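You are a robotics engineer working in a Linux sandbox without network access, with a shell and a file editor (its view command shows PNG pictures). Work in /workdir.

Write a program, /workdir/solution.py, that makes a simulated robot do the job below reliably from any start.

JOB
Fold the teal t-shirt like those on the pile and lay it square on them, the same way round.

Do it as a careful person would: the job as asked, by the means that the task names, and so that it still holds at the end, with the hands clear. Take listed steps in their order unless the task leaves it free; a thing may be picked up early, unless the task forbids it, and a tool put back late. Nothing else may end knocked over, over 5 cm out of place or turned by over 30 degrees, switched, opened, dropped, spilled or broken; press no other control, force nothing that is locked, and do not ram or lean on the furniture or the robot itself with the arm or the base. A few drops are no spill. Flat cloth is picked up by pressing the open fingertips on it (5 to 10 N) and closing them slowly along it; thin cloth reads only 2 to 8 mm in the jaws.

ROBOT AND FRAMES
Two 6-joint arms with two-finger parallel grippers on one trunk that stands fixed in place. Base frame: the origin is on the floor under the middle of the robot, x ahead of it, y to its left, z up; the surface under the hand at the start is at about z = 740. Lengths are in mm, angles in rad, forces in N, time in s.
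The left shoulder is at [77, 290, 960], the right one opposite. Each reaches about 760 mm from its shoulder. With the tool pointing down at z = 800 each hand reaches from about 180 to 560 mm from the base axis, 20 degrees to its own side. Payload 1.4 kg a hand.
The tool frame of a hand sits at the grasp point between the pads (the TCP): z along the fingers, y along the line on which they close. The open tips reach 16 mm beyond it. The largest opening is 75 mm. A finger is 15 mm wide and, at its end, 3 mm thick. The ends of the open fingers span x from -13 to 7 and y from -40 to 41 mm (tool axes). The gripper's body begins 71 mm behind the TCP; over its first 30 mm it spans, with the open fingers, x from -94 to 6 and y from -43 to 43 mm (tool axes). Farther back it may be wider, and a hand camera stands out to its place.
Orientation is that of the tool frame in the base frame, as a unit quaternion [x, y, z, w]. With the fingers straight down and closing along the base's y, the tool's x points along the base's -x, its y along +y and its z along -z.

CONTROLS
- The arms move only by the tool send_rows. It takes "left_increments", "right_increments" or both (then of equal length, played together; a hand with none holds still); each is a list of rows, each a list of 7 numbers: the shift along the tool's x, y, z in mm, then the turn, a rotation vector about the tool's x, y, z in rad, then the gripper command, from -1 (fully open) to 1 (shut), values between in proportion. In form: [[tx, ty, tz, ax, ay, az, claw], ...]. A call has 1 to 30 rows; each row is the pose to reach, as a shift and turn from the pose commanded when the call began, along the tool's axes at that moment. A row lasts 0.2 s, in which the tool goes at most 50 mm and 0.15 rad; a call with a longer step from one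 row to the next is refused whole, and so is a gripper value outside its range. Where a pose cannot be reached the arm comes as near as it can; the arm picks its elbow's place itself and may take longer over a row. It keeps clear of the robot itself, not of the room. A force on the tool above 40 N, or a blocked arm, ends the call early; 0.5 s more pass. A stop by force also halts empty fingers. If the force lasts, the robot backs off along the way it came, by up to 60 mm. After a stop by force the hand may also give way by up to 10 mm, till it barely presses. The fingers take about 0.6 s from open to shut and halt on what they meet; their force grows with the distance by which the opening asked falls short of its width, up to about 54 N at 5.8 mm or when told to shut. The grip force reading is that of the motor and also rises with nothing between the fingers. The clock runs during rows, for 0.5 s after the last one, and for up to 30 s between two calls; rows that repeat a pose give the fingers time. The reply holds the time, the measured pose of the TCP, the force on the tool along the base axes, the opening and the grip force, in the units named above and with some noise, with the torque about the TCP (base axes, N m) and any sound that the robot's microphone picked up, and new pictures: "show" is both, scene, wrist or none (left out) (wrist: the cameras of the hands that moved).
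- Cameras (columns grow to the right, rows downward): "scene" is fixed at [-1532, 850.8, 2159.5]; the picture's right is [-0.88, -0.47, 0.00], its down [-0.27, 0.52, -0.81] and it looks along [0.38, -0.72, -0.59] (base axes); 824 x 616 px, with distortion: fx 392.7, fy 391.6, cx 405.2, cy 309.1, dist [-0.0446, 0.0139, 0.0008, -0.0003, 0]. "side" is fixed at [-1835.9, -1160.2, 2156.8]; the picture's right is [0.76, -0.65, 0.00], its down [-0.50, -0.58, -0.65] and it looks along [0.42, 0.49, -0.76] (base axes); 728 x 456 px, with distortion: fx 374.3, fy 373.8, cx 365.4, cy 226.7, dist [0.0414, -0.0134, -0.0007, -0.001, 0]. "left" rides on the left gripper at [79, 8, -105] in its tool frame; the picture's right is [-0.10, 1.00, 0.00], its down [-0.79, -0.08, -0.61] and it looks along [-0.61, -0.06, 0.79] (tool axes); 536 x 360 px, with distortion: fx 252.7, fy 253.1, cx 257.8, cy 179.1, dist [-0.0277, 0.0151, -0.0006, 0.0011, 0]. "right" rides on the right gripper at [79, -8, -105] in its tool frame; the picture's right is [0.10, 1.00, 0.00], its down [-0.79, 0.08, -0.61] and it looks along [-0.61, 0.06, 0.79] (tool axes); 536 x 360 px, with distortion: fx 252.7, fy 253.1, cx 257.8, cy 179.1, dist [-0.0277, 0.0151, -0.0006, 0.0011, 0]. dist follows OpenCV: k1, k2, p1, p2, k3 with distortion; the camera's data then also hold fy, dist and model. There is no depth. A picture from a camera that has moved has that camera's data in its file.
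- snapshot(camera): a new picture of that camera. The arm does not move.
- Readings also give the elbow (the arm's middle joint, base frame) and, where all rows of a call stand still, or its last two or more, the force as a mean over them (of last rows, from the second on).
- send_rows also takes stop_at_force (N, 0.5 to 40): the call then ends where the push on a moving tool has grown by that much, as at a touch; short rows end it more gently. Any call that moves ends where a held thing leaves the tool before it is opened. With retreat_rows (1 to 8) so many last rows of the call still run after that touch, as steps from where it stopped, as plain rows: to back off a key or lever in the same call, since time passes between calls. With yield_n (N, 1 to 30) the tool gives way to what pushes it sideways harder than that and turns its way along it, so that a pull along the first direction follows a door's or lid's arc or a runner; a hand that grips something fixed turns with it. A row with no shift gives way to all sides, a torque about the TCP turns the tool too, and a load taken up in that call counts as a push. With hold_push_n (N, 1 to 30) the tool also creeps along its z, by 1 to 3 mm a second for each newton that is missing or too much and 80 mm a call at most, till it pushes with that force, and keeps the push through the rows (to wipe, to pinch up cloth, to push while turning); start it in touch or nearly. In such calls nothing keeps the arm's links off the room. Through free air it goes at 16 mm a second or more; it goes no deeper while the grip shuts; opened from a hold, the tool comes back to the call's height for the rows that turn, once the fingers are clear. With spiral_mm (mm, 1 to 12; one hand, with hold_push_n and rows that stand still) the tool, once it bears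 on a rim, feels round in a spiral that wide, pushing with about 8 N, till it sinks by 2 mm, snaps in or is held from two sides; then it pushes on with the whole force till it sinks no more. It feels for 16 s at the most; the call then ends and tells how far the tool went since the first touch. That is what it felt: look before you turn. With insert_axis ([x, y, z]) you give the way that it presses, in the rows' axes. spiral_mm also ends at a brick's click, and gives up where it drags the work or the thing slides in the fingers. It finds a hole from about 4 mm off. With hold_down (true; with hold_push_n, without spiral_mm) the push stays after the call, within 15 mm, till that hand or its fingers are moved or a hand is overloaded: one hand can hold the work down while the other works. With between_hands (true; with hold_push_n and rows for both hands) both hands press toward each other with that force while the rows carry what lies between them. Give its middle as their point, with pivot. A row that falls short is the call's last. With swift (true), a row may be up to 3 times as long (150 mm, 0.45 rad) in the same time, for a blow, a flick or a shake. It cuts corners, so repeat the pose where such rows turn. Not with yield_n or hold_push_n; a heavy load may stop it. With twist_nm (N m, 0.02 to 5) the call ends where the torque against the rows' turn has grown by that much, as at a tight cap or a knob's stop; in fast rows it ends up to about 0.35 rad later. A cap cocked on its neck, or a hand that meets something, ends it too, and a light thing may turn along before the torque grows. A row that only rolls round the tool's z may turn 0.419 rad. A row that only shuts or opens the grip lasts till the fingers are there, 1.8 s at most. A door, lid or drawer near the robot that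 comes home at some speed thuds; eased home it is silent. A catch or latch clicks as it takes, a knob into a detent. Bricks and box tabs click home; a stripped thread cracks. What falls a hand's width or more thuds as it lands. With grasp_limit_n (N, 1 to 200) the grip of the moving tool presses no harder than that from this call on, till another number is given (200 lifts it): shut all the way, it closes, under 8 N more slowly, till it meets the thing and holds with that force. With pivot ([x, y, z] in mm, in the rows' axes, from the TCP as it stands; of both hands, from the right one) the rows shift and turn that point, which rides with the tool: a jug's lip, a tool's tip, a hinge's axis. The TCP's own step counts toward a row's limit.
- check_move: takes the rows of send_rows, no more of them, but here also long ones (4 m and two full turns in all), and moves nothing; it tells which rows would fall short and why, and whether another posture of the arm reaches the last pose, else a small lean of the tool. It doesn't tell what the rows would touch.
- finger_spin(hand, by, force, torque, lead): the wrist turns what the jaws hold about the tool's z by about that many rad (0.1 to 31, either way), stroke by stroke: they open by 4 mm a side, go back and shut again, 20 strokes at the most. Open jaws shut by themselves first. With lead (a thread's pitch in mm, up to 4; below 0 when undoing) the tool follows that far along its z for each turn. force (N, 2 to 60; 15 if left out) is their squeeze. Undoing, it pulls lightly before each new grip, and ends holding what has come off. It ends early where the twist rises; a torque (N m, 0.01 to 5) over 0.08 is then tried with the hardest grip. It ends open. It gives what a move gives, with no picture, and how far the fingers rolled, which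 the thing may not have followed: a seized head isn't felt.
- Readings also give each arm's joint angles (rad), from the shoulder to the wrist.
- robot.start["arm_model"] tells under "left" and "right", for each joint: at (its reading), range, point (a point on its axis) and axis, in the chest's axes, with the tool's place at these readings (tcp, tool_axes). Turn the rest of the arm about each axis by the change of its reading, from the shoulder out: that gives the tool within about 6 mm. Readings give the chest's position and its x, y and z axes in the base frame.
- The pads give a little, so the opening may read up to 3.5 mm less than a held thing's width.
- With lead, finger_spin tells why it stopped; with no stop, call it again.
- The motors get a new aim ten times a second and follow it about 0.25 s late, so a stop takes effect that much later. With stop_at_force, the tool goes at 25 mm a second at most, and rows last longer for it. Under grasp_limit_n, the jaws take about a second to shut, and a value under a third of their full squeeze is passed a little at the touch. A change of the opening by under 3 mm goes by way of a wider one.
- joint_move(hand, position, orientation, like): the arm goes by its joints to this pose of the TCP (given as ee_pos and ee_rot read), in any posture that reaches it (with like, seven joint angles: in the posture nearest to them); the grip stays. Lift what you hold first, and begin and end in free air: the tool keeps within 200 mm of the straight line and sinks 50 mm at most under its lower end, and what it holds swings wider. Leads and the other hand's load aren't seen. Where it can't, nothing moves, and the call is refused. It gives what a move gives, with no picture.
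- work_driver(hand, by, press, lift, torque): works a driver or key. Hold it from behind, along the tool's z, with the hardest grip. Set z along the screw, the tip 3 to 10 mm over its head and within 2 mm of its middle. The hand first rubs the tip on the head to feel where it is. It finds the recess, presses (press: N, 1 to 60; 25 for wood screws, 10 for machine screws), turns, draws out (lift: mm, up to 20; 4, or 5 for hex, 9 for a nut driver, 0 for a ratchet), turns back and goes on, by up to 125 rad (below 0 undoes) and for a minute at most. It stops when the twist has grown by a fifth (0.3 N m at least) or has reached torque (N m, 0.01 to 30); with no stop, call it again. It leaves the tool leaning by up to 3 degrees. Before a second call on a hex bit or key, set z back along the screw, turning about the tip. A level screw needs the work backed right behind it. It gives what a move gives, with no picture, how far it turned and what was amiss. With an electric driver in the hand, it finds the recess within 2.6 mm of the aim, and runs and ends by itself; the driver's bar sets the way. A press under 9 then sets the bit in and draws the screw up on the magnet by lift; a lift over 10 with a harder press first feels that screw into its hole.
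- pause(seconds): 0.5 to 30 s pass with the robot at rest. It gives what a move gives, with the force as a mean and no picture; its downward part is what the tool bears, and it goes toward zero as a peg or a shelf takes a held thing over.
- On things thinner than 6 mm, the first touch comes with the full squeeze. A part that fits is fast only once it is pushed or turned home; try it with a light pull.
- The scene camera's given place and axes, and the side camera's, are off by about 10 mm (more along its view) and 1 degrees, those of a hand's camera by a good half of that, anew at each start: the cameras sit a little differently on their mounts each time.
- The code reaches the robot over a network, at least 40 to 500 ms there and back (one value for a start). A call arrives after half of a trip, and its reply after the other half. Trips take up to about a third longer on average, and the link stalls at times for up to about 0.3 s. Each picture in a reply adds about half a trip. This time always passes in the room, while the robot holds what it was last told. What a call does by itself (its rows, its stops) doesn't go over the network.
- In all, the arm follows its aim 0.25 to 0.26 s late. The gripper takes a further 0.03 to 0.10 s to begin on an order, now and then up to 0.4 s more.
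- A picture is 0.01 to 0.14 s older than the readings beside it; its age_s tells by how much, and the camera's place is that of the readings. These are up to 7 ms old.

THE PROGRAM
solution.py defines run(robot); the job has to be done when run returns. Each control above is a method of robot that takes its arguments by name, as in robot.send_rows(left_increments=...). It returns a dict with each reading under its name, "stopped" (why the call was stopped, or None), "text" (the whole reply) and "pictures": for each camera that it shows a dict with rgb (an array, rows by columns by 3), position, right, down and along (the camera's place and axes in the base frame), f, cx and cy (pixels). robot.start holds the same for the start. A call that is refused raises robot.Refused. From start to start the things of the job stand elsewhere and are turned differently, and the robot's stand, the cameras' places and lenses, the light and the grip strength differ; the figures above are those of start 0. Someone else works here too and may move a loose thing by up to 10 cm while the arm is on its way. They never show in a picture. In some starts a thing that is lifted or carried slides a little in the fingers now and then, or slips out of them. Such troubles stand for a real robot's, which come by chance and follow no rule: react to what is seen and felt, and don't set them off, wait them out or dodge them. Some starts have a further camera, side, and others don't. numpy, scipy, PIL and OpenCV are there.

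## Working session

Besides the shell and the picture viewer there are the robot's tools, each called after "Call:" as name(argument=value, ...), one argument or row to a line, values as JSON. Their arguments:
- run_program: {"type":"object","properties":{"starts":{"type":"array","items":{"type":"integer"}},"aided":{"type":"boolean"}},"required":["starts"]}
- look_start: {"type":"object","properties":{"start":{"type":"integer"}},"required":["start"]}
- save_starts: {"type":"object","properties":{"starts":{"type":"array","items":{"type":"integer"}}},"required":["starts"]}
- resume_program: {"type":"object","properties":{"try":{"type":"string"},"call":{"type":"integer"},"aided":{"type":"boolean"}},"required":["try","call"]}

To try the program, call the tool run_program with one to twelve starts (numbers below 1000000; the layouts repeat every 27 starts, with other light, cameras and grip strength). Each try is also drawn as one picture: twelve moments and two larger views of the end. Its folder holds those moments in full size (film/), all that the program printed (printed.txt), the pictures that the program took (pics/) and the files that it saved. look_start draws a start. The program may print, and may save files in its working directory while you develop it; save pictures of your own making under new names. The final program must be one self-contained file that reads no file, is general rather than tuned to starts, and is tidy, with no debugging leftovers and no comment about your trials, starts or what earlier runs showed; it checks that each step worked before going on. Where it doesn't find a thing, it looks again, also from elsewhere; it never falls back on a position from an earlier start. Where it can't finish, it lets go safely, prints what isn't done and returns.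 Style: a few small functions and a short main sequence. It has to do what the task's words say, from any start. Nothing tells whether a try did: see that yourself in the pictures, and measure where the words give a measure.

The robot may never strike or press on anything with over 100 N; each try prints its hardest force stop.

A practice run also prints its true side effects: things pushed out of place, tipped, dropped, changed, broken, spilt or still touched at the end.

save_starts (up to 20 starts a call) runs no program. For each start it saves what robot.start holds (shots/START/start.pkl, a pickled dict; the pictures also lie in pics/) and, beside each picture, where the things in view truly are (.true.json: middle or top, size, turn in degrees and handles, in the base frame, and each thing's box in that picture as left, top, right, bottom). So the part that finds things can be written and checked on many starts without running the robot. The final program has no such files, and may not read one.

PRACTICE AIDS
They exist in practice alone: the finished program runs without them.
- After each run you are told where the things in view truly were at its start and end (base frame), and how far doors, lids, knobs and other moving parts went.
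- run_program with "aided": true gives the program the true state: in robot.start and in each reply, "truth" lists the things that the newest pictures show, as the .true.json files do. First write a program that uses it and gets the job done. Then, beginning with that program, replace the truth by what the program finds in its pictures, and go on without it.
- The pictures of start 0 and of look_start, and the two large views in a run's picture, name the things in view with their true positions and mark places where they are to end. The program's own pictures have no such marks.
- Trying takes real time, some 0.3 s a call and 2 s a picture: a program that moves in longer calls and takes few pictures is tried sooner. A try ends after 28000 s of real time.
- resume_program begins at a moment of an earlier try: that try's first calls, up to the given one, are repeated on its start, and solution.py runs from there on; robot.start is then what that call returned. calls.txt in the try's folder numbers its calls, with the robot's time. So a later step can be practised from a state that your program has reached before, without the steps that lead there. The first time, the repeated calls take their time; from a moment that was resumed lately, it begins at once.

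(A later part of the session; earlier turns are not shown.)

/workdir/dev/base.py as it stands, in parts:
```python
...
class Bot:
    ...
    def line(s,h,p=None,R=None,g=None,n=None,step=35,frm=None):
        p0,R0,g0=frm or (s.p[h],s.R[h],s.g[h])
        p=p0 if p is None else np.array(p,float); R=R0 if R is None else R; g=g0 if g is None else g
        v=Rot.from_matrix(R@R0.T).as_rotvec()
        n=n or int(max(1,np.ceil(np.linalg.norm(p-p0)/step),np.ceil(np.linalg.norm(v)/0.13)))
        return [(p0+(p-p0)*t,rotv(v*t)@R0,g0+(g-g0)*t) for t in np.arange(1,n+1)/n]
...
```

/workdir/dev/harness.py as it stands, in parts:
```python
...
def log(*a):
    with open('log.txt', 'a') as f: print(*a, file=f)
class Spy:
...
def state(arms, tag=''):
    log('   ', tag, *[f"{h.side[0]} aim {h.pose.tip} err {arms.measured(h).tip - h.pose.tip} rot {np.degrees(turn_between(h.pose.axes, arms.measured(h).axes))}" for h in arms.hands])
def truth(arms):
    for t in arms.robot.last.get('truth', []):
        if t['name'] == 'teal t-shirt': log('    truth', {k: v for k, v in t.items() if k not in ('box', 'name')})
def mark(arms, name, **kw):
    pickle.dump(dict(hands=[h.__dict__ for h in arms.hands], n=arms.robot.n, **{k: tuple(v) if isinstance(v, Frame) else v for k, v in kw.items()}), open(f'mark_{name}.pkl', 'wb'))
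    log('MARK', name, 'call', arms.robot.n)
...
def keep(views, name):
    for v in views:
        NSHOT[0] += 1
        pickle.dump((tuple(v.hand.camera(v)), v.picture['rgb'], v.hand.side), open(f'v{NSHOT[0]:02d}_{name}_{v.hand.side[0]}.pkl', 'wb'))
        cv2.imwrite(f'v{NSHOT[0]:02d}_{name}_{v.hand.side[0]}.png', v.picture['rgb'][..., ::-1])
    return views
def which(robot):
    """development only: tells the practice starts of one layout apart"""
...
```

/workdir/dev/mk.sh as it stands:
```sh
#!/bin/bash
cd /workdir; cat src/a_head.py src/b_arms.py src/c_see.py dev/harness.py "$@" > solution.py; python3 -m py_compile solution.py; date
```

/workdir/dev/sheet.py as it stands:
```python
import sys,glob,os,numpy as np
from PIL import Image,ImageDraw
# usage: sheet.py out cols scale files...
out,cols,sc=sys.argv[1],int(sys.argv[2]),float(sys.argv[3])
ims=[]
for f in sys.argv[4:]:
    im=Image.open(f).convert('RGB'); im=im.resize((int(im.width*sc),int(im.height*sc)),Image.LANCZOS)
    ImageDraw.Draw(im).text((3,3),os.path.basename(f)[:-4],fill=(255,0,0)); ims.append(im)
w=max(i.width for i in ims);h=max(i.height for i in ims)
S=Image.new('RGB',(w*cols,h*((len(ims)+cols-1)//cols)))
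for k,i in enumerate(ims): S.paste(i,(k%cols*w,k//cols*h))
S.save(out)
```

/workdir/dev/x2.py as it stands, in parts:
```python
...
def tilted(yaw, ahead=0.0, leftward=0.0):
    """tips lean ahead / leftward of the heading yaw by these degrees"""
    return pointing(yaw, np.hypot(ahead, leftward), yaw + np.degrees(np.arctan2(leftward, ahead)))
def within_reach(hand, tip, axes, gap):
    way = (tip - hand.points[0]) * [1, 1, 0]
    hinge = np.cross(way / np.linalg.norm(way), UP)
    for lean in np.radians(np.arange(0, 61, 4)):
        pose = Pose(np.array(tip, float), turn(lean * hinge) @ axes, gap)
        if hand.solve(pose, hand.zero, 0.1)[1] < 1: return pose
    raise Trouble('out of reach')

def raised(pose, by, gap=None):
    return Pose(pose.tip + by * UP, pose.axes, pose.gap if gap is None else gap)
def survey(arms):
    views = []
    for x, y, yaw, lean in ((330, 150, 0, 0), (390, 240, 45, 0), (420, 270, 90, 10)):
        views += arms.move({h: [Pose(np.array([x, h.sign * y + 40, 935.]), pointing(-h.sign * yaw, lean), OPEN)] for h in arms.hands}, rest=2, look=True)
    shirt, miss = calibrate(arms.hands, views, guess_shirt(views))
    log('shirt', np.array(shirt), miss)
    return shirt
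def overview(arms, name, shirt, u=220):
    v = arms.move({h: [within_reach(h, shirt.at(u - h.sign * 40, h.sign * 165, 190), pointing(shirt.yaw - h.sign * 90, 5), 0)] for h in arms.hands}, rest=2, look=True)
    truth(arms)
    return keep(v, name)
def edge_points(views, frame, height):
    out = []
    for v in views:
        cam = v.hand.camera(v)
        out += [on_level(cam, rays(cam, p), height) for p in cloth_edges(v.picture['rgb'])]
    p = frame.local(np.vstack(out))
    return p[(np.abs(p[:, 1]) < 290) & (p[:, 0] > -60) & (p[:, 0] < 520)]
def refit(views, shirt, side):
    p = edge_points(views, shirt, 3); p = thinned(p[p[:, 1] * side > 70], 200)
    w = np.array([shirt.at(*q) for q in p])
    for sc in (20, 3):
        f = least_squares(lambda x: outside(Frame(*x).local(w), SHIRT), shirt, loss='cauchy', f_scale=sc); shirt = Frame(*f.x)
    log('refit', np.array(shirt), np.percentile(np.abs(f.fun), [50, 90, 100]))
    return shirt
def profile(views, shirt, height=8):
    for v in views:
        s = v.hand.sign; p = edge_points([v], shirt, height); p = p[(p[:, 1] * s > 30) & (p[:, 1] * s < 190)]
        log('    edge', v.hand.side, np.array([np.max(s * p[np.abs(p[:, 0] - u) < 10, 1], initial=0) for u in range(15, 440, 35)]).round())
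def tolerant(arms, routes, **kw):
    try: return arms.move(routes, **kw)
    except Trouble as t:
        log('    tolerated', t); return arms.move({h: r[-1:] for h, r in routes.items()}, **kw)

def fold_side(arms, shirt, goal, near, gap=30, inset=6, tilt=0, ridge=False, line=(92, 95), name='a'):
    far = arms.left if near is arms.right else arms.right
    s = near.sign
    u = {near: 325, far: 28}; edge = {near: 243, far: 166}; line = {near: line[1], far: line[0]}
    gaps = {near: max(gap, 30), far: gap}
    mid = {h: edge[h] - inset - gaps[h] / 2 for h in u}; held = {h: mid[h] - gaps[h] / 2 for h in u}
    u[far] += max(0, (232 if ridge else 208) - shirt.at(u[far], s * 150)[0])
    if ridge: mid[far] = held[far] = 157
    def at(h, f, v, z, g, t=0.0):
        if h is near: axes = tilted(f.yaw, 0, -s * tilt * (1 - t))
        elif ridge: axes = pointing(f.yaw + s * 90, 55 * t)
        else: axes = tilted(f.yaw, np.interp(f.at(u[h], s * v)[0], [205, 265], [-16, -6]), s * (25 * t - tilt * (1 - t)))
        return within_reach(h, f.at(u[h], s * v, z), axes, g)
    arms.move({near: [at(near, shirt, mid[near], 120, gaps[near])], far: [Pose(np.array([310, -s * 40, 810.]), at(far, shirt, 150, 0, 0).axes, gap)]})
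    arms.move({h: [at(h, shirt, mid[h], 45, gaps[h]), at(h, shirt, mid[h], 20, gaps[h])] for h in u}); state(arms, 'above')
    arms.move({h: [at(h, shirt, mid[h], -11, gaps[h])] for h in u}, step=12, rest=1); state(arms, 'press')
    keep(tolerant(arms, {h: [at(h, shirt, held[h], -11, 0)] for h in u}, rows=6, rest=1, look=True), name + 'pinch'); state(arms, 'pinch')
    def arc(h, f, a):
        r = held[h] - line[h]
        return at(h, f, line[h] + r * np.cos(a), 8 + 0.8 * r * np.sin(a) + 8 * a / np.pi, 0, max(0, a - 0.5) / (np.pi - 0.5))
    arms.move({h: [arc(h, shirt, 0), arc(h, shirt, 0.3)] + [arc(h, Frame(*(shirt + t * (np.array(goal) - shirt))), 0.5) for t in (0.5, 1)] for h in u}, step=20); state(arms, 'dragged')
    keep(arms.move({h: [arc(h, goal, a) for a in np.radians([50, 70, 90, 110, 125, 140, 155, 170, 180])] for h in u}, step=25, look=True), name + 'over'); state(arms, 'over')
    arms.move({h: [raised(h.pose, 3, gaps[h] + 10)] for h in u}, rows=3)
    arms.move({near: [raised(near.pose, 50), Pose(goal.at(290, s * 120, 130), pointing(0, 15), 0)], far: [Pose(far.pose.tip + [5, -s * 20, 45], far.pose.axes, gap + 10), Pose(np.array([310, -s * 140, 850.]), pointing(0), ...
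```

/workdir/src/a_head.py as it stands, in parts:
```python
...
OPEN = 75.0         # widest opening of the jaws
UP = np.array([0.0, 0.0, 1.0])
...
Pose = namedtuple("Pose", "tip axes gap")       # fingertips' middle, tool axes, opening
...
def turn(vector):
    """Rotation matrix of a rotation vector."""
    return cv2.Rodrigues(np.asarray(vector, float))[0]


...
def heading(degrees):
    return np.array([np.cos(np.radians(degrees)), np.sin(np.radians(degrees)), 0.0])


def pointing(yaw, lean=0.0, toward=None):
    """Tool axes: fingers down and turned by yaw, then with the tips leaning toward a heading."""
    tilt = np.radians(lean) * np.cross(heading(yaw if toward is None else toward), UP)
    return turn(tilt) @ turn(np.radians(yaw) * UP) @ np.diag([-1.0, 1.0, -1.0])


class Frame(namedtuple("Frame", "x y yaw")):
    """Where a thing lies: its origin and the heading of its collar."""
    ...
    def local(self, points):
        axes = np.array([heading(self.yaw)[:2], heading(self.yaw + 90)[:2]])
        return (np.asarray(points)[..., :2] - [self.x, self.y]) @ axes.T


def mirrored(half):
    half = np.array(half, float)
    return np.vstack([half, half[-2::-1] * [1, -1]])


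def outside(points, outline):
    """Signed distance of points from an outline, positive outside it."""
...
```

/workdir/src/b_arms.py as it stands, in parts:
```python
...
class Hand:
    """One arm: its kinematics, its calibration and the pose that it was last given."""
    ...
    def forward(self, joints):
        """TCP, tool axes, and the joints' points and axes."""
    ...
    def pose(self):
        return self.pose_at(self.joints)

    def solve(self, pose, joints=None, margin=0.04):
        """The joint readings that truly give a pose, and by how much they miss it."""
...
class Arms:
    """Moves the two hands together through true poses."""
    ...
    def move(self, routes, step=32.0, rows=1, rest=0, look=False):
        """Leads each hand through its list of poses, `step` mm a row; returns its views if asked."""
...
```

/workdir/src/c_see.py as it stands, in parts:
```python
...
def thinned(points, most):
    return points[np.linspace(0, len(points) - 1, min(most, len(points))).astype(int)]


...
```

View /workdir/dev/t.png

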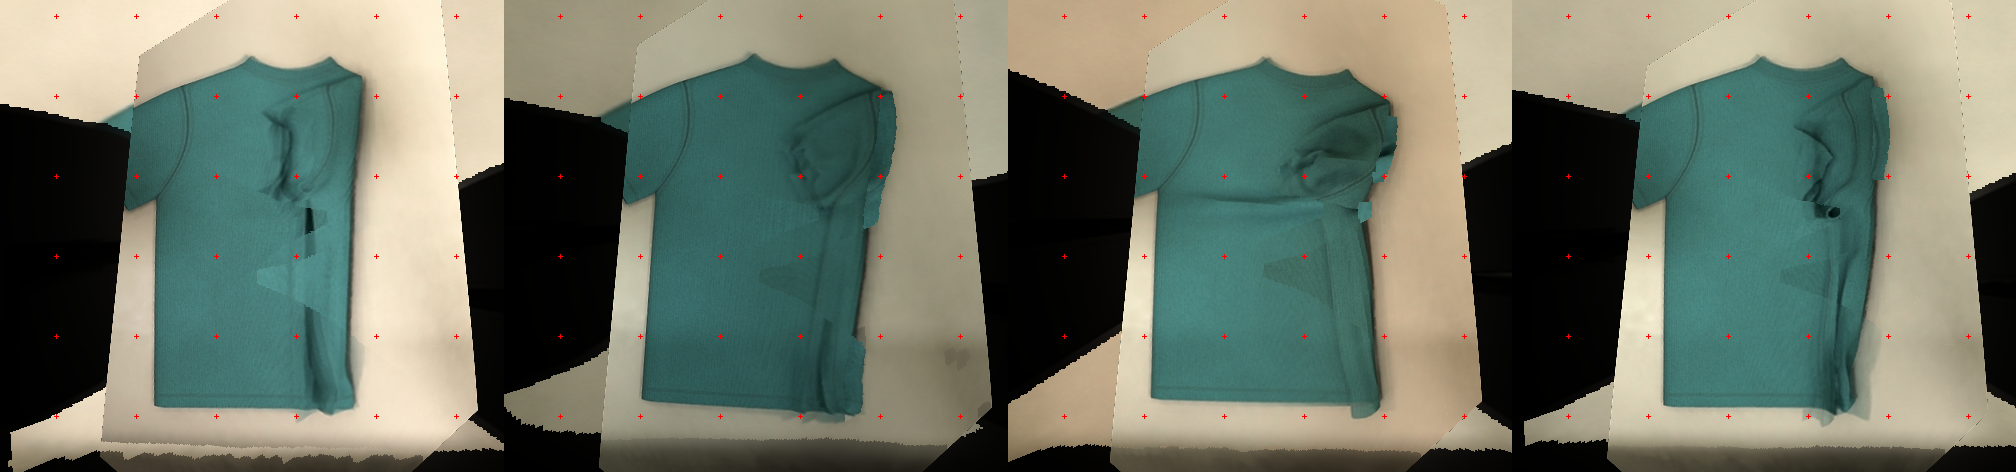

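```bash
cd /workdir; ls runs/014_start27/film; cat runs/014_start27/calls.txt | cut -c1-200 | head -20; cat > dev/geo.py <<'EOF'
import pickle,sys
for f in ('a_head','b_arms','c_see'): exec(open(f'/workdir/src/{f}.py').read())
exec(open('/workdir/dev/x2.py').read())
np.set_printoptions(precision=0,suppress=True,linewidth=200)
st=pickle.load(open('/workdir/shots/0/start.pkl','rb'))
L,R=Hand(st,'left'),Hand(st,'right')
if __name__=='__main__':
  for h,tip,ax in ((L,(254,-116,755),tilted(0,-9)),(R,(558,-190,800),tilted(0,10)),(R,(255,168,787),tilted(0,-10)),(L,(546,236,792),tilted(0,8))):
    p=within_reach(h,np.array(tip,float),ax,0); j,e=h.solve(p,h.zero)
    print(h.side,tip,np.degrees(j)); print(h.forward(j)[2].T)
  print(st['arm_model']['left'])
EOF
python3 dev/geo.py
```

```text
00_0s.png
01_8s.png
02_8s.png
03_17s.png
04_24s.png
05_24s.png
06_31s.png
07_31s.png
08_39s.png
09_46s.png
10_46s.png
11_46s.png
1 1.8 s send_rows
2 4.9 s send_rows
3 8.0 s send_rows
4 17.2 s send_rows
5 19.6 s send_rows
6 21.3 s send_rows
7 23.5 s send_rows
8 26.2 s send_rows
9 30.5 s send_rows
10 32.3 s send_rows
11 34.7 s send_rows
12 39.1 s send_rows
13 43.6 s send_rows
14 46.1 s send_rows
left (254, -116, 755) [57. 64. 56. 65. 82. 57.]
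[[  60.   71.  199.  329.  347.  320.]
 [ 300.  283.   82. -121. -149. -116.]
 [ 919.  960. 1074. 1002.  925.  893.]]
right (558, -190, 800) [12. 64. 43. 63. 92. 12.]
[[  60.   79.  311.  557.  608.  576.]
 [-300. -296. -246. -193. -182. -190.]
 [ 919.  960. 1076. 1060.  994.  952.]]
right (255, 168, 787) [60. 78. 21. 82. 81. 59.]
[[  60.   70.  200.  326.  345.  320.]
 [-300. -283.  -59.  158.  191.  159.]
 [ 919.  960. 1014. 1034.  960.  926.]]
left (546, 236, 792) [ 7. 60. 53. 59. 91.  7.]
[[  60.   80.  307.  554.  603.  569.]
 [ 300.  297.  269.  237.  231.  236.]
 [ 919.  960. 1092. 1052.  984.  944.]]
{'at': [0.53267, 0.25587, 0.0, 1.65335, 1.22958, 1.55858, 0.52133], 'range': [[-2.58309, 3.01942], [-1.53589, 2.05949], [0.0, 0.0], [0.03491, 3.05433], [-1.53589, 1.53589], [0.03491, 3.10669], [-2.05949, 2.05949]], 'point': [[60.0, 300.0, -40.9], [77.2, 289.8, 0.0], [77.2, 289.8, 0.0], [134.8, 255.9, 255.4], [351.0, 128.4, 230.7], [385.2, 108.3, 156.8], [351.1, 127.9, 121.4]], 'axis': [[0.0, 0.0, -1.0], [0.5078, 0.8615, 0.0], [0.0, 0.0, 0.0], [0.5078, 0.8615, 0.0], [0.5078, 0.8615, 0.0], [0.8615, -0.5078, 0.0028], [0.0038, 0.012, 0.9999]], 'slides': [False, False, False, False, False, False, False], 'tcp': [306.6, 126.9, -9.4], 'tool_axes': [[-0.9999, 0.0114, 0.0037], [0.0113, 0.9999, -0.012], [-0.0038, -0.012, -0.9999]]}
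```

View /workdir/runs/014_start27/film.png

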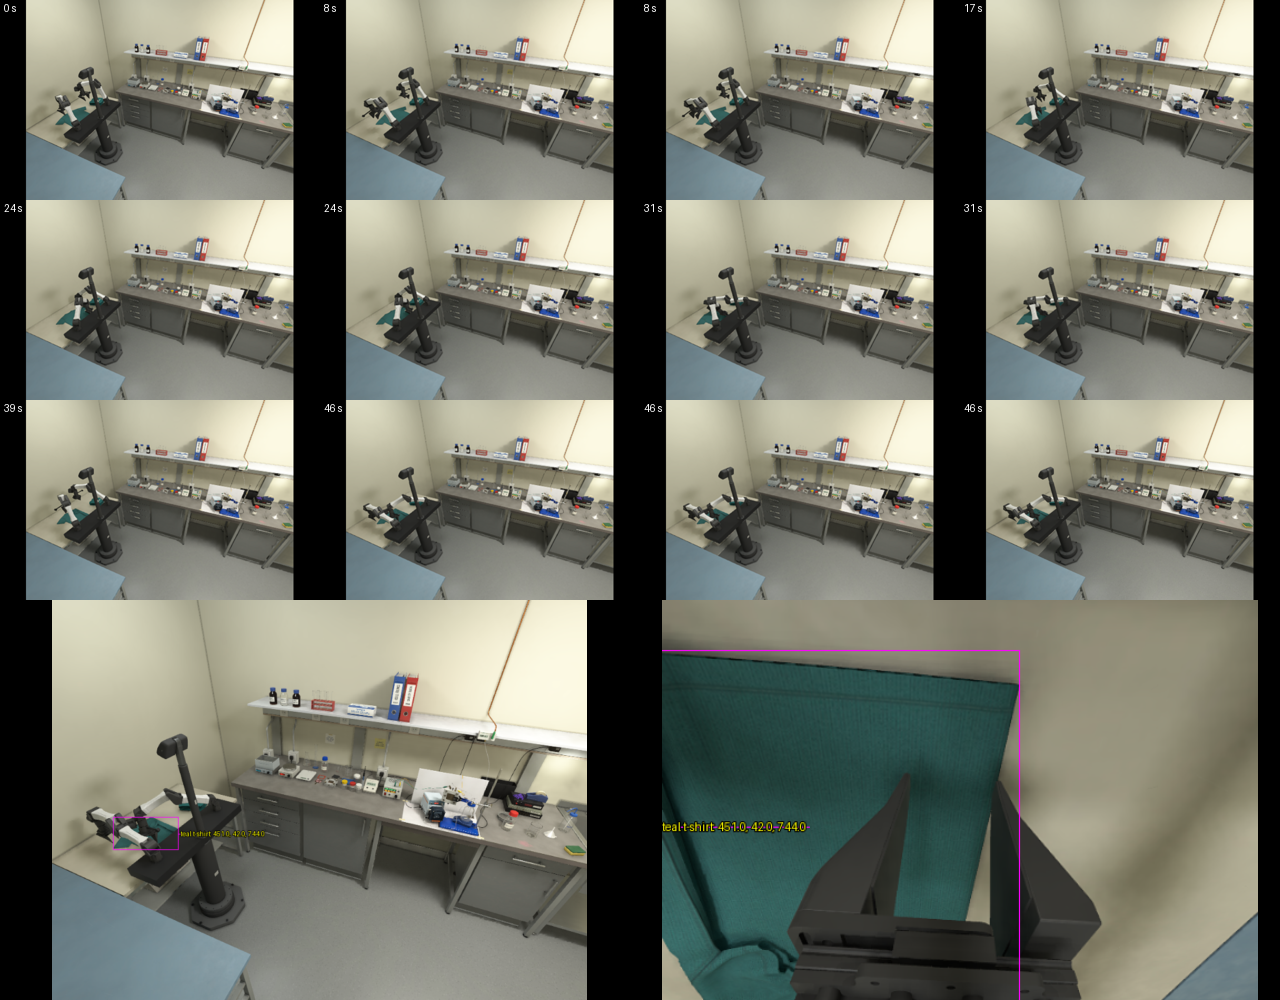

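```bash
cd /workdir; python3 dev/sheet.py dev/s.png 6 0.6 runs/014_start0/v*.png runs/014_start27/v*.png runs/014_start108/v*.png; grep -h leant runs/014*/log.txt | sed 's/.*w[0-9.]* //' 
```

```text
7: the arm would meet the other arm; short by 4.0 mm and 0.0 rad) the right forearm leant on something, up to 8 N
7: the arm would meet the other arm; short by 10.0 mm and 0.0 rad) the right forearm leant on something, up to 7 N
the right forearm leant on something, up to 9 N
the right forearm leant on something, up to 7 N
6: the arm would meet the other arm; short by 14.0 mm and 0.035 rad) the right upper arm leant on something, up to 10 N
```

View /workdir/dev/s.png

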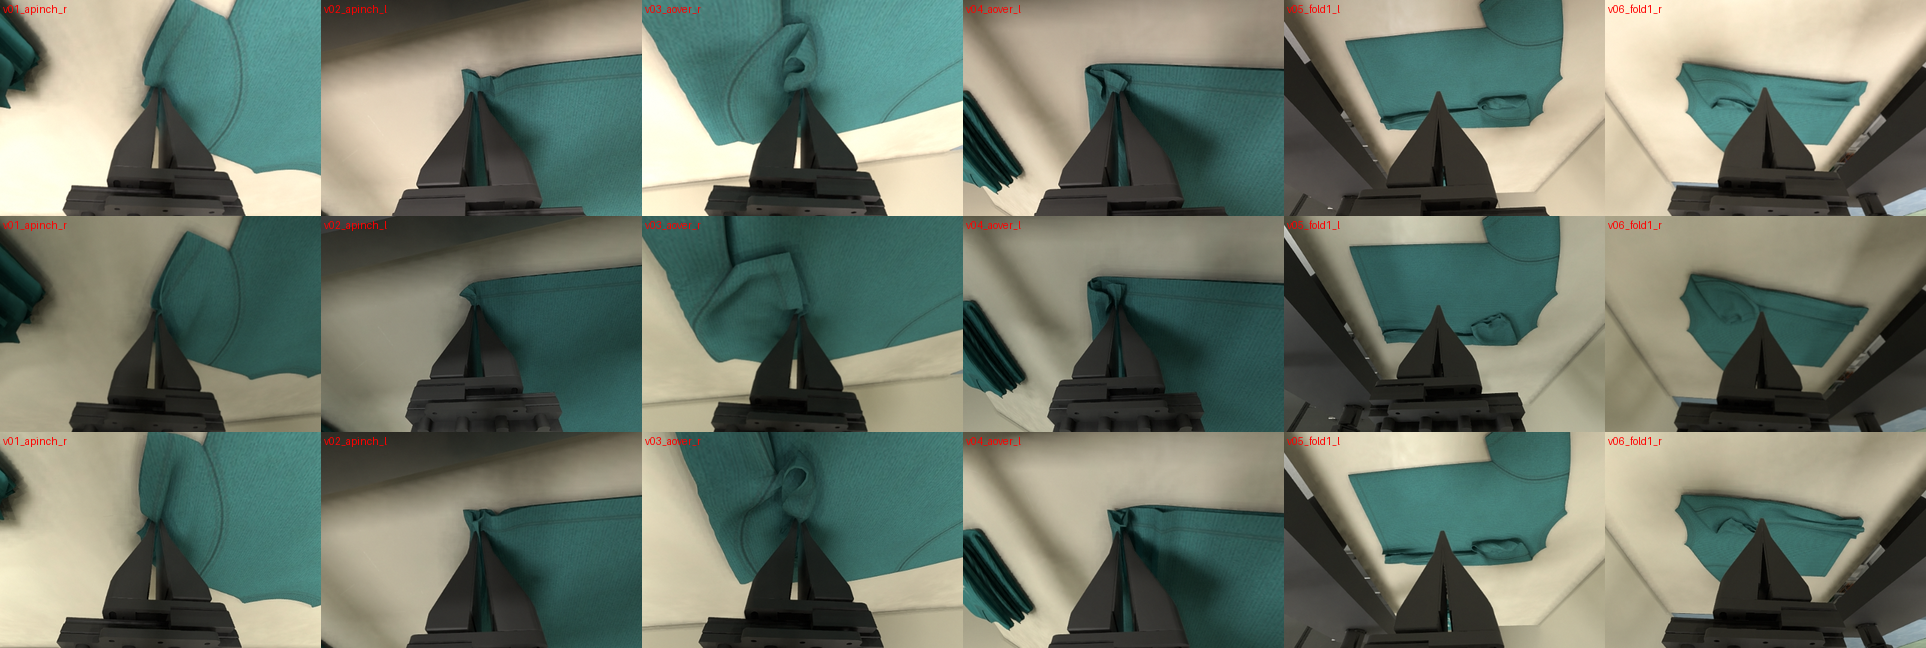

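```bash
cd /workdir; cat >> dev/harness.py <<'EOF'
def bones(hand, joints):
    tcp, axes, p, _ = hand.forward(joints)
    chain = [p[1], p[2], p[3], p[4], p[5], tcp - 85 * axes[:, 2] - 45 * axes[:, 0], tcp]
    pts = [a + t * (b - a) for a, b in zip(chain, chain[1:]) for t in np.linspace(0, 1, 12)]
    return np.array(pts)
def apart(L, jl, R, jr):
    d = np.linalg.norm(bones(L, jl)[:, None] - bones(R, jr), axis=2); i, j = np.unravel_index(d.argmin(), d.shape)
    return round(d.min()), round(i / 12, 1), round(j / 12, 1)
EOF
cat > dev/geo2.py <<'EOF'
__name__='x'
exec(open('/workdir/dev/geo.py').read()); exec(open('/workdir/dev/harness.py').read())
def J(h,tip,ax): return h.solve(within_reach(h,np.array(tip,float),ax,0),h.zero)[0]
print('contact 27', apart(L,J(L,(254,-116,755),tilted(0,-9,4)),R,J(R,(558,-190,800),tilted(0,0,6))))
print('free 0', apart(L,J(L,(252,-120,767),tilted(0,-9)),R,J(R,(548,-187,792),tilted(0,0))))
print('contact 0', apart(L,J(L,(546,236,792),tilted(0,0)),R,J(R,(253,168,787),tilted(0,-10))))
print('contact 108', apart(L,J(L,(548,235,790),tilted(0,0)),R,J(R,(255,152,789),tilted(0,-10))))
print('free press', apart(L,J(L,(212,-82,742),tilted(0,-15)),R,J(R,(503,-190,742),tilted(0,0))))
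for y0 in (-30,10,50):
  for side in (20,30,40):
   for back in (-6,-12):
    sh=Frame(210,y0,0)
    print(y0,side,back,[apart(L,J(L,sh.at(28,-(92+40*np.cos(a)),8+32*np.sin(a)+3*a),tilted(0,back,-side)),R,J(R,sh.at(325,-(92+116*np.cos(a)),8+93*np.sin(a)+3*a),tilted(0)))[0] for a in np.radians([0,30,60,90,120,150,180])])
for y in (-100,-140):
  for w in ((400,-330,900),(380,-400,900),(450,-420,900)):
    print('wait',y,w,apart(L,J(L,(235,y,742),tilted(0,-12,6)),R,J(R,w,tilted(0))),apart(L,J(L,(250,y,790),tilted(0,-12,6)),R,J(R,w,tilted(0))))
for v in (55,70):
  for lean in (20,30,40):
    sh=Frame(210,-20,0)
    print('half',v,lean,[apart(*[x for h in (L,R) for x in (h,J(h,sh.at(225 - 190 * np.cos(a), h.sign * v, 5 + 130 * np.sin(a) + 8 * a), pointing(-h.sign * 90, lean)))]) for a in np.radians([0,60,120,180])])
EOF
python3 dev/geo2.py | sed 's/np.float64//g'
```

```text
contact 27 (134, (1.9), (1.2))
free 0 (114, (2.2), (1.1))
contact 0 (110, (1.1), (2.2))
contact 108 (121, (1.1), (2.4))
free press (170, (1.9), (1.2))
-30 20 -6 [174, 161, 165, 154, 144, 143, 129]
-30 20 -12 [177, 165, 167, 155, 143, 138, 125]
-30 30 -6 [203, 191, 193, 183, 172, 169, 154]
-30 30 -12 [204, 194, 196, 185, 174, 168, 152]
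-30 40 -6 [234, 222, 224, 213, 201, 196, 181]
-30 40 -12 [234, 223, 225, 214, 202, 196, 178]
10 20 -6 [180, 194, 191, 177, 160, 151, 135]
10 20 -12 [181, 195, 191, 176, 157, 146, 131]
10 30 -6 [210, 222, 219, 205, 187, 176, 160]
10 30 -12 [210, 223, 220, 206, 188, 175, 157]
10 40 -6 [241, 252, 249, 234, 216, 204, 186]
10 40 -12 [240, 252, 242, 221, 209, 202, 183]
50 20 -6 [204, 194, 180, 192, 170, 156, 137]
50 20 -12 [204, 195, 182, 190, 167, 151, 133]
50 30 -6 [233, 224, 211, 220, 197, 182, 163]
50 30 -12 [231, 224, 211, 211, 197, 179, 159]
50 40 -6 [263, 255, 241, 238, 226, 209, 190]
50 40 -12 [260, 253, 241, 218, 205, 197, 186]
wait -100 (400, -330, 900) (190, (2.9), (5.9)) (188, (2.9), (5.8))
wait -100 (380, -400, 900) (253, (2.9), (5.9)) (252, (2.9), (5.8))
wait -100 (450, -420, 900) (264, (1.9), (0.5)) (259, (1.9), (0.7))
wait -140 (400, -330, 900) (164, (2.9), (5.9)) (175, (2.9), (5.8))
wait -140 (380, -400, 900) (224, (2.9), (5.9)) (236, (2.9), (5.8))
wait -140 (450, -420, 900) (240, (1.9), (0.5)) (241, (1.9), (0.7))
half 55 20 [(94, (2.9), (2.9)), (95, (4.9), (4.9)), (99, (4.9), (4.9)), (119, (4.9), (4.9))]
half 55 30 [(126, (5.9), (5.9)), (126, (5.9), (5.9)), (126, (5.9), (5.9)), (129, (5.9), (5.9))]
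half 55 40 [(131, (5.9), (5.9)), (131, (5.9), (5.9)), (131, (5.9), (5.9)), (132, (5.9), (5.9))]
half 70 20 [(125, (4.9), (4.9)), (125, (4.9), (4.9)), (128, (4.9), (4.9)), (145, (4.9), (4.9))]
half 70 30 [(156, (5.9), (5.9)), (156, (5.9), (5.9)), (156, (5.9), (5.9)), (158, (5.9), (5.9))]
half 70 40 [(161, (5.9), (5.9)), (161, (5.9), (5.9)), (161, (5.9), (5.9)), (162, (5.9), (5.9))]
```

```bash
cd /workdir; python3 - <<'EOF'
s=open('/workdir/dev/x2.py').read()
s=s[:s.index("def fold_side")]
s=s.replace("h.sign * 165, 190), pointing(shirt.yaw - h.sign * 90, 5), 0)","h.sign * 175, 190), pointing(shirt.yaw - h.sign * 90, 0), OPEN)")
s+='''
SPAN, MARGIN, BITE = 45.0, 9.0, 11.0
def clearance(arms):
    log('    apart', apart(arms.left, arms.left.joints, arms.right, arms.right.joints))
def pinch(arms, spots, name, span=SPAN):
    """spots: hand -> (pose at the middle of the open fingers on the table, inward direction)"""
    arms.move({h: [raised(p, 45), raised(p, 22)] for h, (p, _) in spots.items()}); clearance(arms)
    keep(arms.move({h: [raised(p, -BITE)] for h, (p, _) in spots.items()}, step=12, rest=1, look=True), name + 'press'); state(arms, 'press')
    keep(tolerant(arms, {h: [Pose(p.tip + way * span / 2 - BITE * UP, p.axes, 0)] for h, (p, way) in spots.items()}, rows=6, rest=1, look=True), name + 'pinch'); state(arms, 'pinch')

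def fold_side(arms, shirt, goal, near, line=(92, 92), name='a', side=36, cuff_u=325):
    far = arms.left if near is arms.right else arms.right
    s = near.sign
    u = {near: cuff_u, far: 28}; edge = {near: 243 + (cuff_u - 325) * 0.443, far: 166}; line = {near: line[1], far: line[0]}
    mid = {h: edge[h] + MARGIN - SPAN / 2 for h in u}; held = {h: edge[h] - 30 for h in u}
    u[far] += max(0, 208 - shirt.at(u[far], s * 150)[0])
    def at(h, f, v, z, g, lean=-6):
        back = np.interp(f.at(u[h], s * v)[0], [205, 255], [-16, -9]) if h is far else 0
        return within_reach(h, f.at(u[h], s * v, z), tilted(f.yaw, back, s * lean), g)
    inward = -s * heading(shirt.yaw + 90)
    hem = at(far, shirt, mid[far], 0, SPAN)
    arms.move({near: [Pose(np.array([430, s * 400, 920.]), pointing(0), SPAN)], far: [Pose(np.array([310, -s * 60, 810.]), hem.axes, SPAN)]})
    pinch(arms, {far: (hem, inward)}, name + 'hem')
    arms.move({far: [raised(far.pose, 20), at(far, shirt, held[far] - 8, 14, 0, side)]})
    cuff = at(near, shirt, mid[near], 0, SPAN)
    arms.move({near: [raised(cuff, 150)]})
    pinch(arms, {near: (cuff, inward)}, name + 'cuff')
    def arc(h, f, a):
        r = held[h] - line[h]
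        return at(h, f, line[h] + r * np.cos(a), 8 + 0.8 * r * np.sin(a) + 10 * a / np.pi, 0, side if h is far else 0)
    arms.move({h: [arc(h, shirt, 0.2)] + [arc(h, Frame(*(shirt + t * (np.array(goal) - shirt))), 0.45) for t in (0.3, 1)] for h in u}, step=20); state(arms, 'dragged'); clearance(arms)
    keep(arms.move({h: [arc(h, goal, a) for a in np.radians([50, 70, 90, 110, 125, 140, 155, 170, 180])] for h in u}, step=25, look=True), name + 'over'); state(arms, 'over'); clearance(arms)
    arms.move({h: [raised(h.pose, 3, 24)] for h in u}, rows=3)
    arms.move({near: [raised(near.pose, 45), Pose(goal.at(290, s * 150, 150), pointing(0, 15), OPEN)],
               far: [Pose(far.pose.tip - 50 * far.pose.axes[:, 2], far.pose.axes, 24), Pose(np.array([320, -s * 170, 860.]), pointing(0), OPEN)]})

def strip_outline(width, start=0):
    return mirrored([(start, width / 2), (425, width / 2), (435, 70), (448, 52.5), (437, 30), (432, 0)])
def fit_strip(views, shirt, start=0, height=7):
    p = edge_points(views, shirt, height); p = thinned(p[np.abs(p[:, 1]) < 150], 300)
    w = np.array([shirt.at(*q) for q in p]); x = [*shirt, 189, start]
    for sc in (20, 3):
        f = least_squares(lambda x: outside(Frame(*x[:3]).local(w), strip_outline(*x[3:])), x, loss='cauchy', f_scale=sc); x = f.x
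    log('strip', x, np.percentile(np.abs(f.fun), [50, 90, 100]))
    return Frame(*x[:3]), x[3], x[4]

def fold_half(arms, strip, hem, v=62, tilt=8, land=418, span=SPAN):
    def at(h, u, z, g, tilt=0):
        axes = tilted(strip.yaw, tilt, -h.sign * 28) @ turn([0, 0, np.radians(h.sign * 90)])
        return within_reach(h, strip.at(u, h.sign * v, z), axes, g)
    spots = {h: (at(h, hem - MARGIN + span / 2, 0, span, tilt), heading(strip.yaw)) for h in arms.hands}
    arms.move({h: [Pose(p.tip + [60, h.sign * 20, 90], p.axes, span)] for h, (p, _) in spots.items()})
    pinch(arms, spots, 'half', span)
    first, last = hem + span - 15, land - span + 15
    def arc(h, a):
        r = (last - first) / 2
        return at(h, first + r - r * np.cos(a), 10 + 0.75 * r * np.sin(a) + 24 * a / np.pi, 0)
    keep(arms.move({h: [arc(h, a) for a in np.radians([5, 20, 40, 60, 80, 100])] for h in spots}, step=28, look=True), 'halfup'); state(arms, 'up')
    keep(arms.move({h: [arc(h, a) for a in np.radians([120, 140, 160, 170, 180])] for h in spots}, step=25, look=True), 'halfover'); state(arms, 'over')
    arms.move({h: [raised(h.pose, 3, 24)] for h in spots}, rows=3)
    arms.move({h: [Pose(h.pose.tip + 12 * heading(strip.yaw) + 45 * UP, h.pose.axes, 24)] for h in spots})
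def look_at_pile(arms, centre):
    R = arms.right
    keep(arms.move({R: [within_reach(R, np.array([380, -480, 990.]), pointing(90), OPEN)]}, rest=2, look=True), 'pile')
    keep(arms.move({R: [within_reach(R, np.array([centre[0], centre[1] + 40, 990.]), pointing(90, -12), OPEN)]}, rest=2, look=True), 'pile')
    keep(arms.move({R: [within_reach(R, np.array([centre[0] - 10, centre[1], 990.]), pointing(0, 0), OPEN)]}, rest=2, look=True), 'pile')
'''
open('/workdir/dev/x2.py','w').write(s)
EOF
cat > dev/m1.py <<'EOF'
def main(robot):
    k = which(robot)
    arms = Arms(Spy(robot))
    shirt = survey(arms); truth(arms)
    look_at_pile(arms, {0: (410, -393), 3: (469, -346), 19: (294, -314), 24: (452, -328), 18: (326, -399), 13: (365, -415)}[k % 27])
    goal = Frame(225, -25, 0)
    fold_side(arms, shirt, goal, arms.right)
    v = overview(arms, 'fold1', goal); shirt = refit(v, goal, 1); profile(v, shirt)
    mark(arms, 'fold1', shirt=shirt)
    fold_side(arms, shirt, shirt, arms.left, name='b')
    v = overview(arms, 'fold2', shirt); profile(v, shirt); strip, width, hem = fit_strip(v, shirt)
    mark(arms, 'fold2', strip=strip, hem=hem)
    fold_half(arms, strip, hem, **{27: dict(span=60), 54: dict(tilt=0)}.get(k, {}))
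    v = overview(arms, 'fold3', strip, 300); profile(v, strip, 14); strip, width, hem = fit_strip(v, strip, 220, 14)
    mark(arms, 'fold3', strip=strip, edge=hem)
EOF
dev/mk.sh dev/x2.py dev/m1.py
cat > dev/geo3.py <<'EOF'
__name__='x'
exec(open('/workdir/dev/geo.py').read())
np.set_printoptions(precision=2)
print(tilted(0, 0, -28) @ turn([0, 0, np.radians(90)]) - pointing(-90,28))
EOF
python3 dev/geo3.py
```

```text
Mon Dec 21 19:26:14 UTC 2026
[[0. 0. 0.]
 [0. 0. 0.]
 [0. 0. 0.]]
```

Call:
run_program(
  starts=[0,27,54,3,19,24,18,13],
  aided=true,
)

```text
start 0: the program ran to its end; ended at 96 s after 36 calls; force stops 0; side effects: none; picture: runs/015_start0/film.png
truly, at the start (base frame, mm): teal t-shirt middle [437.0, 44.0, 742.0]; folded teal t-shirt middle [410.0, -393.0, 792.0], turned -72.0 degrees; folded teal t-shirt middle [421.0, -392.0, 771.0], turned -71.0 degrees; folded teal t-shirt middle [413.0, -387.0, 750.0], turned -73.0 degrees
truly, at the end (base frame, mm): teal t-shirt middle [447.0, -18.0, 747.0]; folded teal t-shirt middle [413.0, -387.0, 750.0], turned -73.0 degrees; folded teal t-shirt middle [410.0, -393.0, 792.0], turned -72.0 degrees; folded teal t-shirt middle [421.0, -392.0, 771.0], turned -71.0 degrees

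start 27: the program ran to its end; ended at 106 s after 36 calls; force stops 0; side effects: none; picture: runs/015_start27/film.png
truly, at the start (base frame, mm): teal t-shirt middle [437.0, 44.0, 742.0]; folded teal t-shirt middle [410.0, -393.0, 792.0], turned -72.0 degrees; folded teal t-shirt middle [421.0, -392.0, 771.0], turned -71.0 degrees; folded teal t-shirt middle [413.0, -387.0, 750.0], turned -73.0 degrees
truly, at the end (base frame, mm): teal t-shirt middle [448.0, -15.0, 747.0]; folded teal t-shirt middle [413.0, -387.0, 750.0], turned -73.0 degrees; folded teal t-shirt middle [410.0, -393.0, 792.0], turned -72.0 degrees; folded teal t-shirt middle [421.0, -392.0, 771.0], turned -71.0 degrees

start 54: the program ran to its end; ended at 129 s after 43 calls; force stops 0; side effects: none; picture: runs/015_start54/film.png
truly, at the start (base frame, mm): teal t-shirt middle [437.0, 44.0, 742.0]; folded teal t-shirt middle [410.0, -393.0, 792.0], turned -72.0 degrees; folded teal t-shirt middle [421.0, -392.0, 771.0], turned -71.0 degrees; folded teal t-shirt middle [413.0, -387.0, 750.0], turned -73.0 degrees
truly, at the end (base frame, mm): teal t-shirt middle [533.0, -7.0, 752.0]; folded teal t-shirt middle [410.0, -393.0, 792.0], turned -72.0 degrees; folded teal t-shirt middle [421.0, -392.0, 771.0], turned -71.0 degrees; folded teal t-shirt middle [413.0, -387.0, 750.0], turned -73.0 degrees

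start 3: the program ran to its end; ended at 100 s after 36 calls; force stops 0; side effects: none; picture: runs/015_start3/film.png
truly, at the start (base frame, mm): teal t-shirt middle [488.0, 110.0, 742.0]; folded teal t-shirt middle [469.0, -346.0, 792.0], turned -104.0 degrees; folded teal t-shirt middle [478.0, -356.0, 771.0], turned -103.0 degrees; folded teal t-shirt middle [473.0, -347.0, 750.0], turned -105.0 degrees
truly, at the end (base frame, mm): teal t-shirt middle [446.0, -10.0, 748.0]; folded teal t-shirt middle [473.0, -347.0, 750.0], turned -105.0 degrees; folded teal t-shirt middle [469.0, -346.0, 792.0], turned -104.0 degrees; folded teal t-shirt middle [478.0, -356.0, 771.0], turned -103.0 degrees

start 19: the program ran to its end; ended at 84 s after 31 calls; force stops 0; side effects: lw tee is still touched; picture: runs/015_start19/film.png
truly, at the start (base frame, mm): teal t-shirt middle [438.0, 126.0, 742.0]; folded teal t-shirt middle [294.0, -314.0, 792.0], turned -103.0 degrees; folded teal t-shirt middle [303.0, -325.0, 771.0], turned -102.0 degrees; folded teal t-shirt middle [298.0, -316.0, 750.0], turned -104.0 degrees
truly, at the end (base frame, mm): teal t-shirt middle [449.0, -6.0, 750.0]; folded teal t-shirt middle [298.0, -316.0, 750.0], turned -104.0 degrees; folded teal t-shirt middle [294.0, -314.0, 792.0], turned -103.0 degrees; folded teal t-shirt middle [303.0, -325.0, 771.0], turned -102.0 degrees; reactor leaflet middle [625.0, -254.0, 543.0], turned -90.0 degrees

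start 24: the program ran to its end; ended at 42 s after 13 calls; force stops 1, the hardest at 40 N; side effects: lw tee is still touched; picture: runs/015_start24/film.png
truly, at the start (base frame, mm): teal t-shirt middle [497.0, 159.0, 742.0]; folded teal t-shirt middle [452.0, -328.0, 792.0], turned -66.0 degrees; folded teal t-shirt middle [462.0, -330.0, 771.0], turned -65.0 degrees; folded teal t-shirt middle [455.0, -326.0, 750.0], turned -67.0 degrees
truly, at the end (base frame, mm): teal t-shirt middle [493.0, 159.0, 743.0]; folded teal t-shirt middle [455.0, -326.0, 750.0], turned -67.0 degrees; folded teal t-shirt middle [462.0, -330.0, 771.0], turned -65.0 degrees; folded teal t-shirt middle [452.0, -328.0, 792.0], turned -66.0 degrees

start 18: the program ran to its end; ended at 31 s after 9 calls; force stops 0; side effects: none; picture: runs/015_start18/film.png
truly, at the start (base frame, mm): teal t-shirt middle [406.0, 39.0, 742.0]; folded teal t-shirt middle [326.0, -399.0, 792.0], turned -102.0 degrees; folded teal t-shirt middle [335.0, -410.0, 771.0], turned -101.0 degrees; folded teal t-shirt middle [330.0, -401.0, 750.0], turned -103.0 degrees
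truly, at the end (base frame, mm): teal t-shirt middle [406.0, 39.0, 742.0]; folded teal t-shirt middle [326.0, -399.0, 792.0], turned -102.0 degrees; folded teal t-shirt middle [335.0, -410.0, 771.0], turned -101.0 degrees; folded teal t-shirt middle [330.0, -401.0, 750.0], turned -103.0 degrees

start 13: the program ran to its end; ended at 84 s after 31 calls; force stops 0; side effects: lw tee is still touched; picture: runs/015_start13/film.png
truly, at the start (base frame, mm): teal t-shirt middle [424.0, 61.0, 742.0]; folded teal t-shirt middle [365.0, -415.0, 792.0], turned -122.0 degrees; folded teal t-shirt middle [370.0, -418.0, 771.0], turned -121.0 degrees; folded teal t-shirt middle [367.0, -410.0, 750.0], turned -124.0 degrees
truly, at the end (base frame, mm): teal t-shirt middle [439.0, -11.0, 749.0]; folded teal t-shirt middle [367.0, -410.0, 750.0], turned -124.0 degrees; folded teal t-shirt middle [365.0, -415.0, 792.0], turned -122.0 degrees; folded teal t-shirt middle [370.0, -418.0, 771.0], turned -121.0 degrees; reactor leaflet middle [625.0, -304.0, 543.0], turned -90.0 degrees
```

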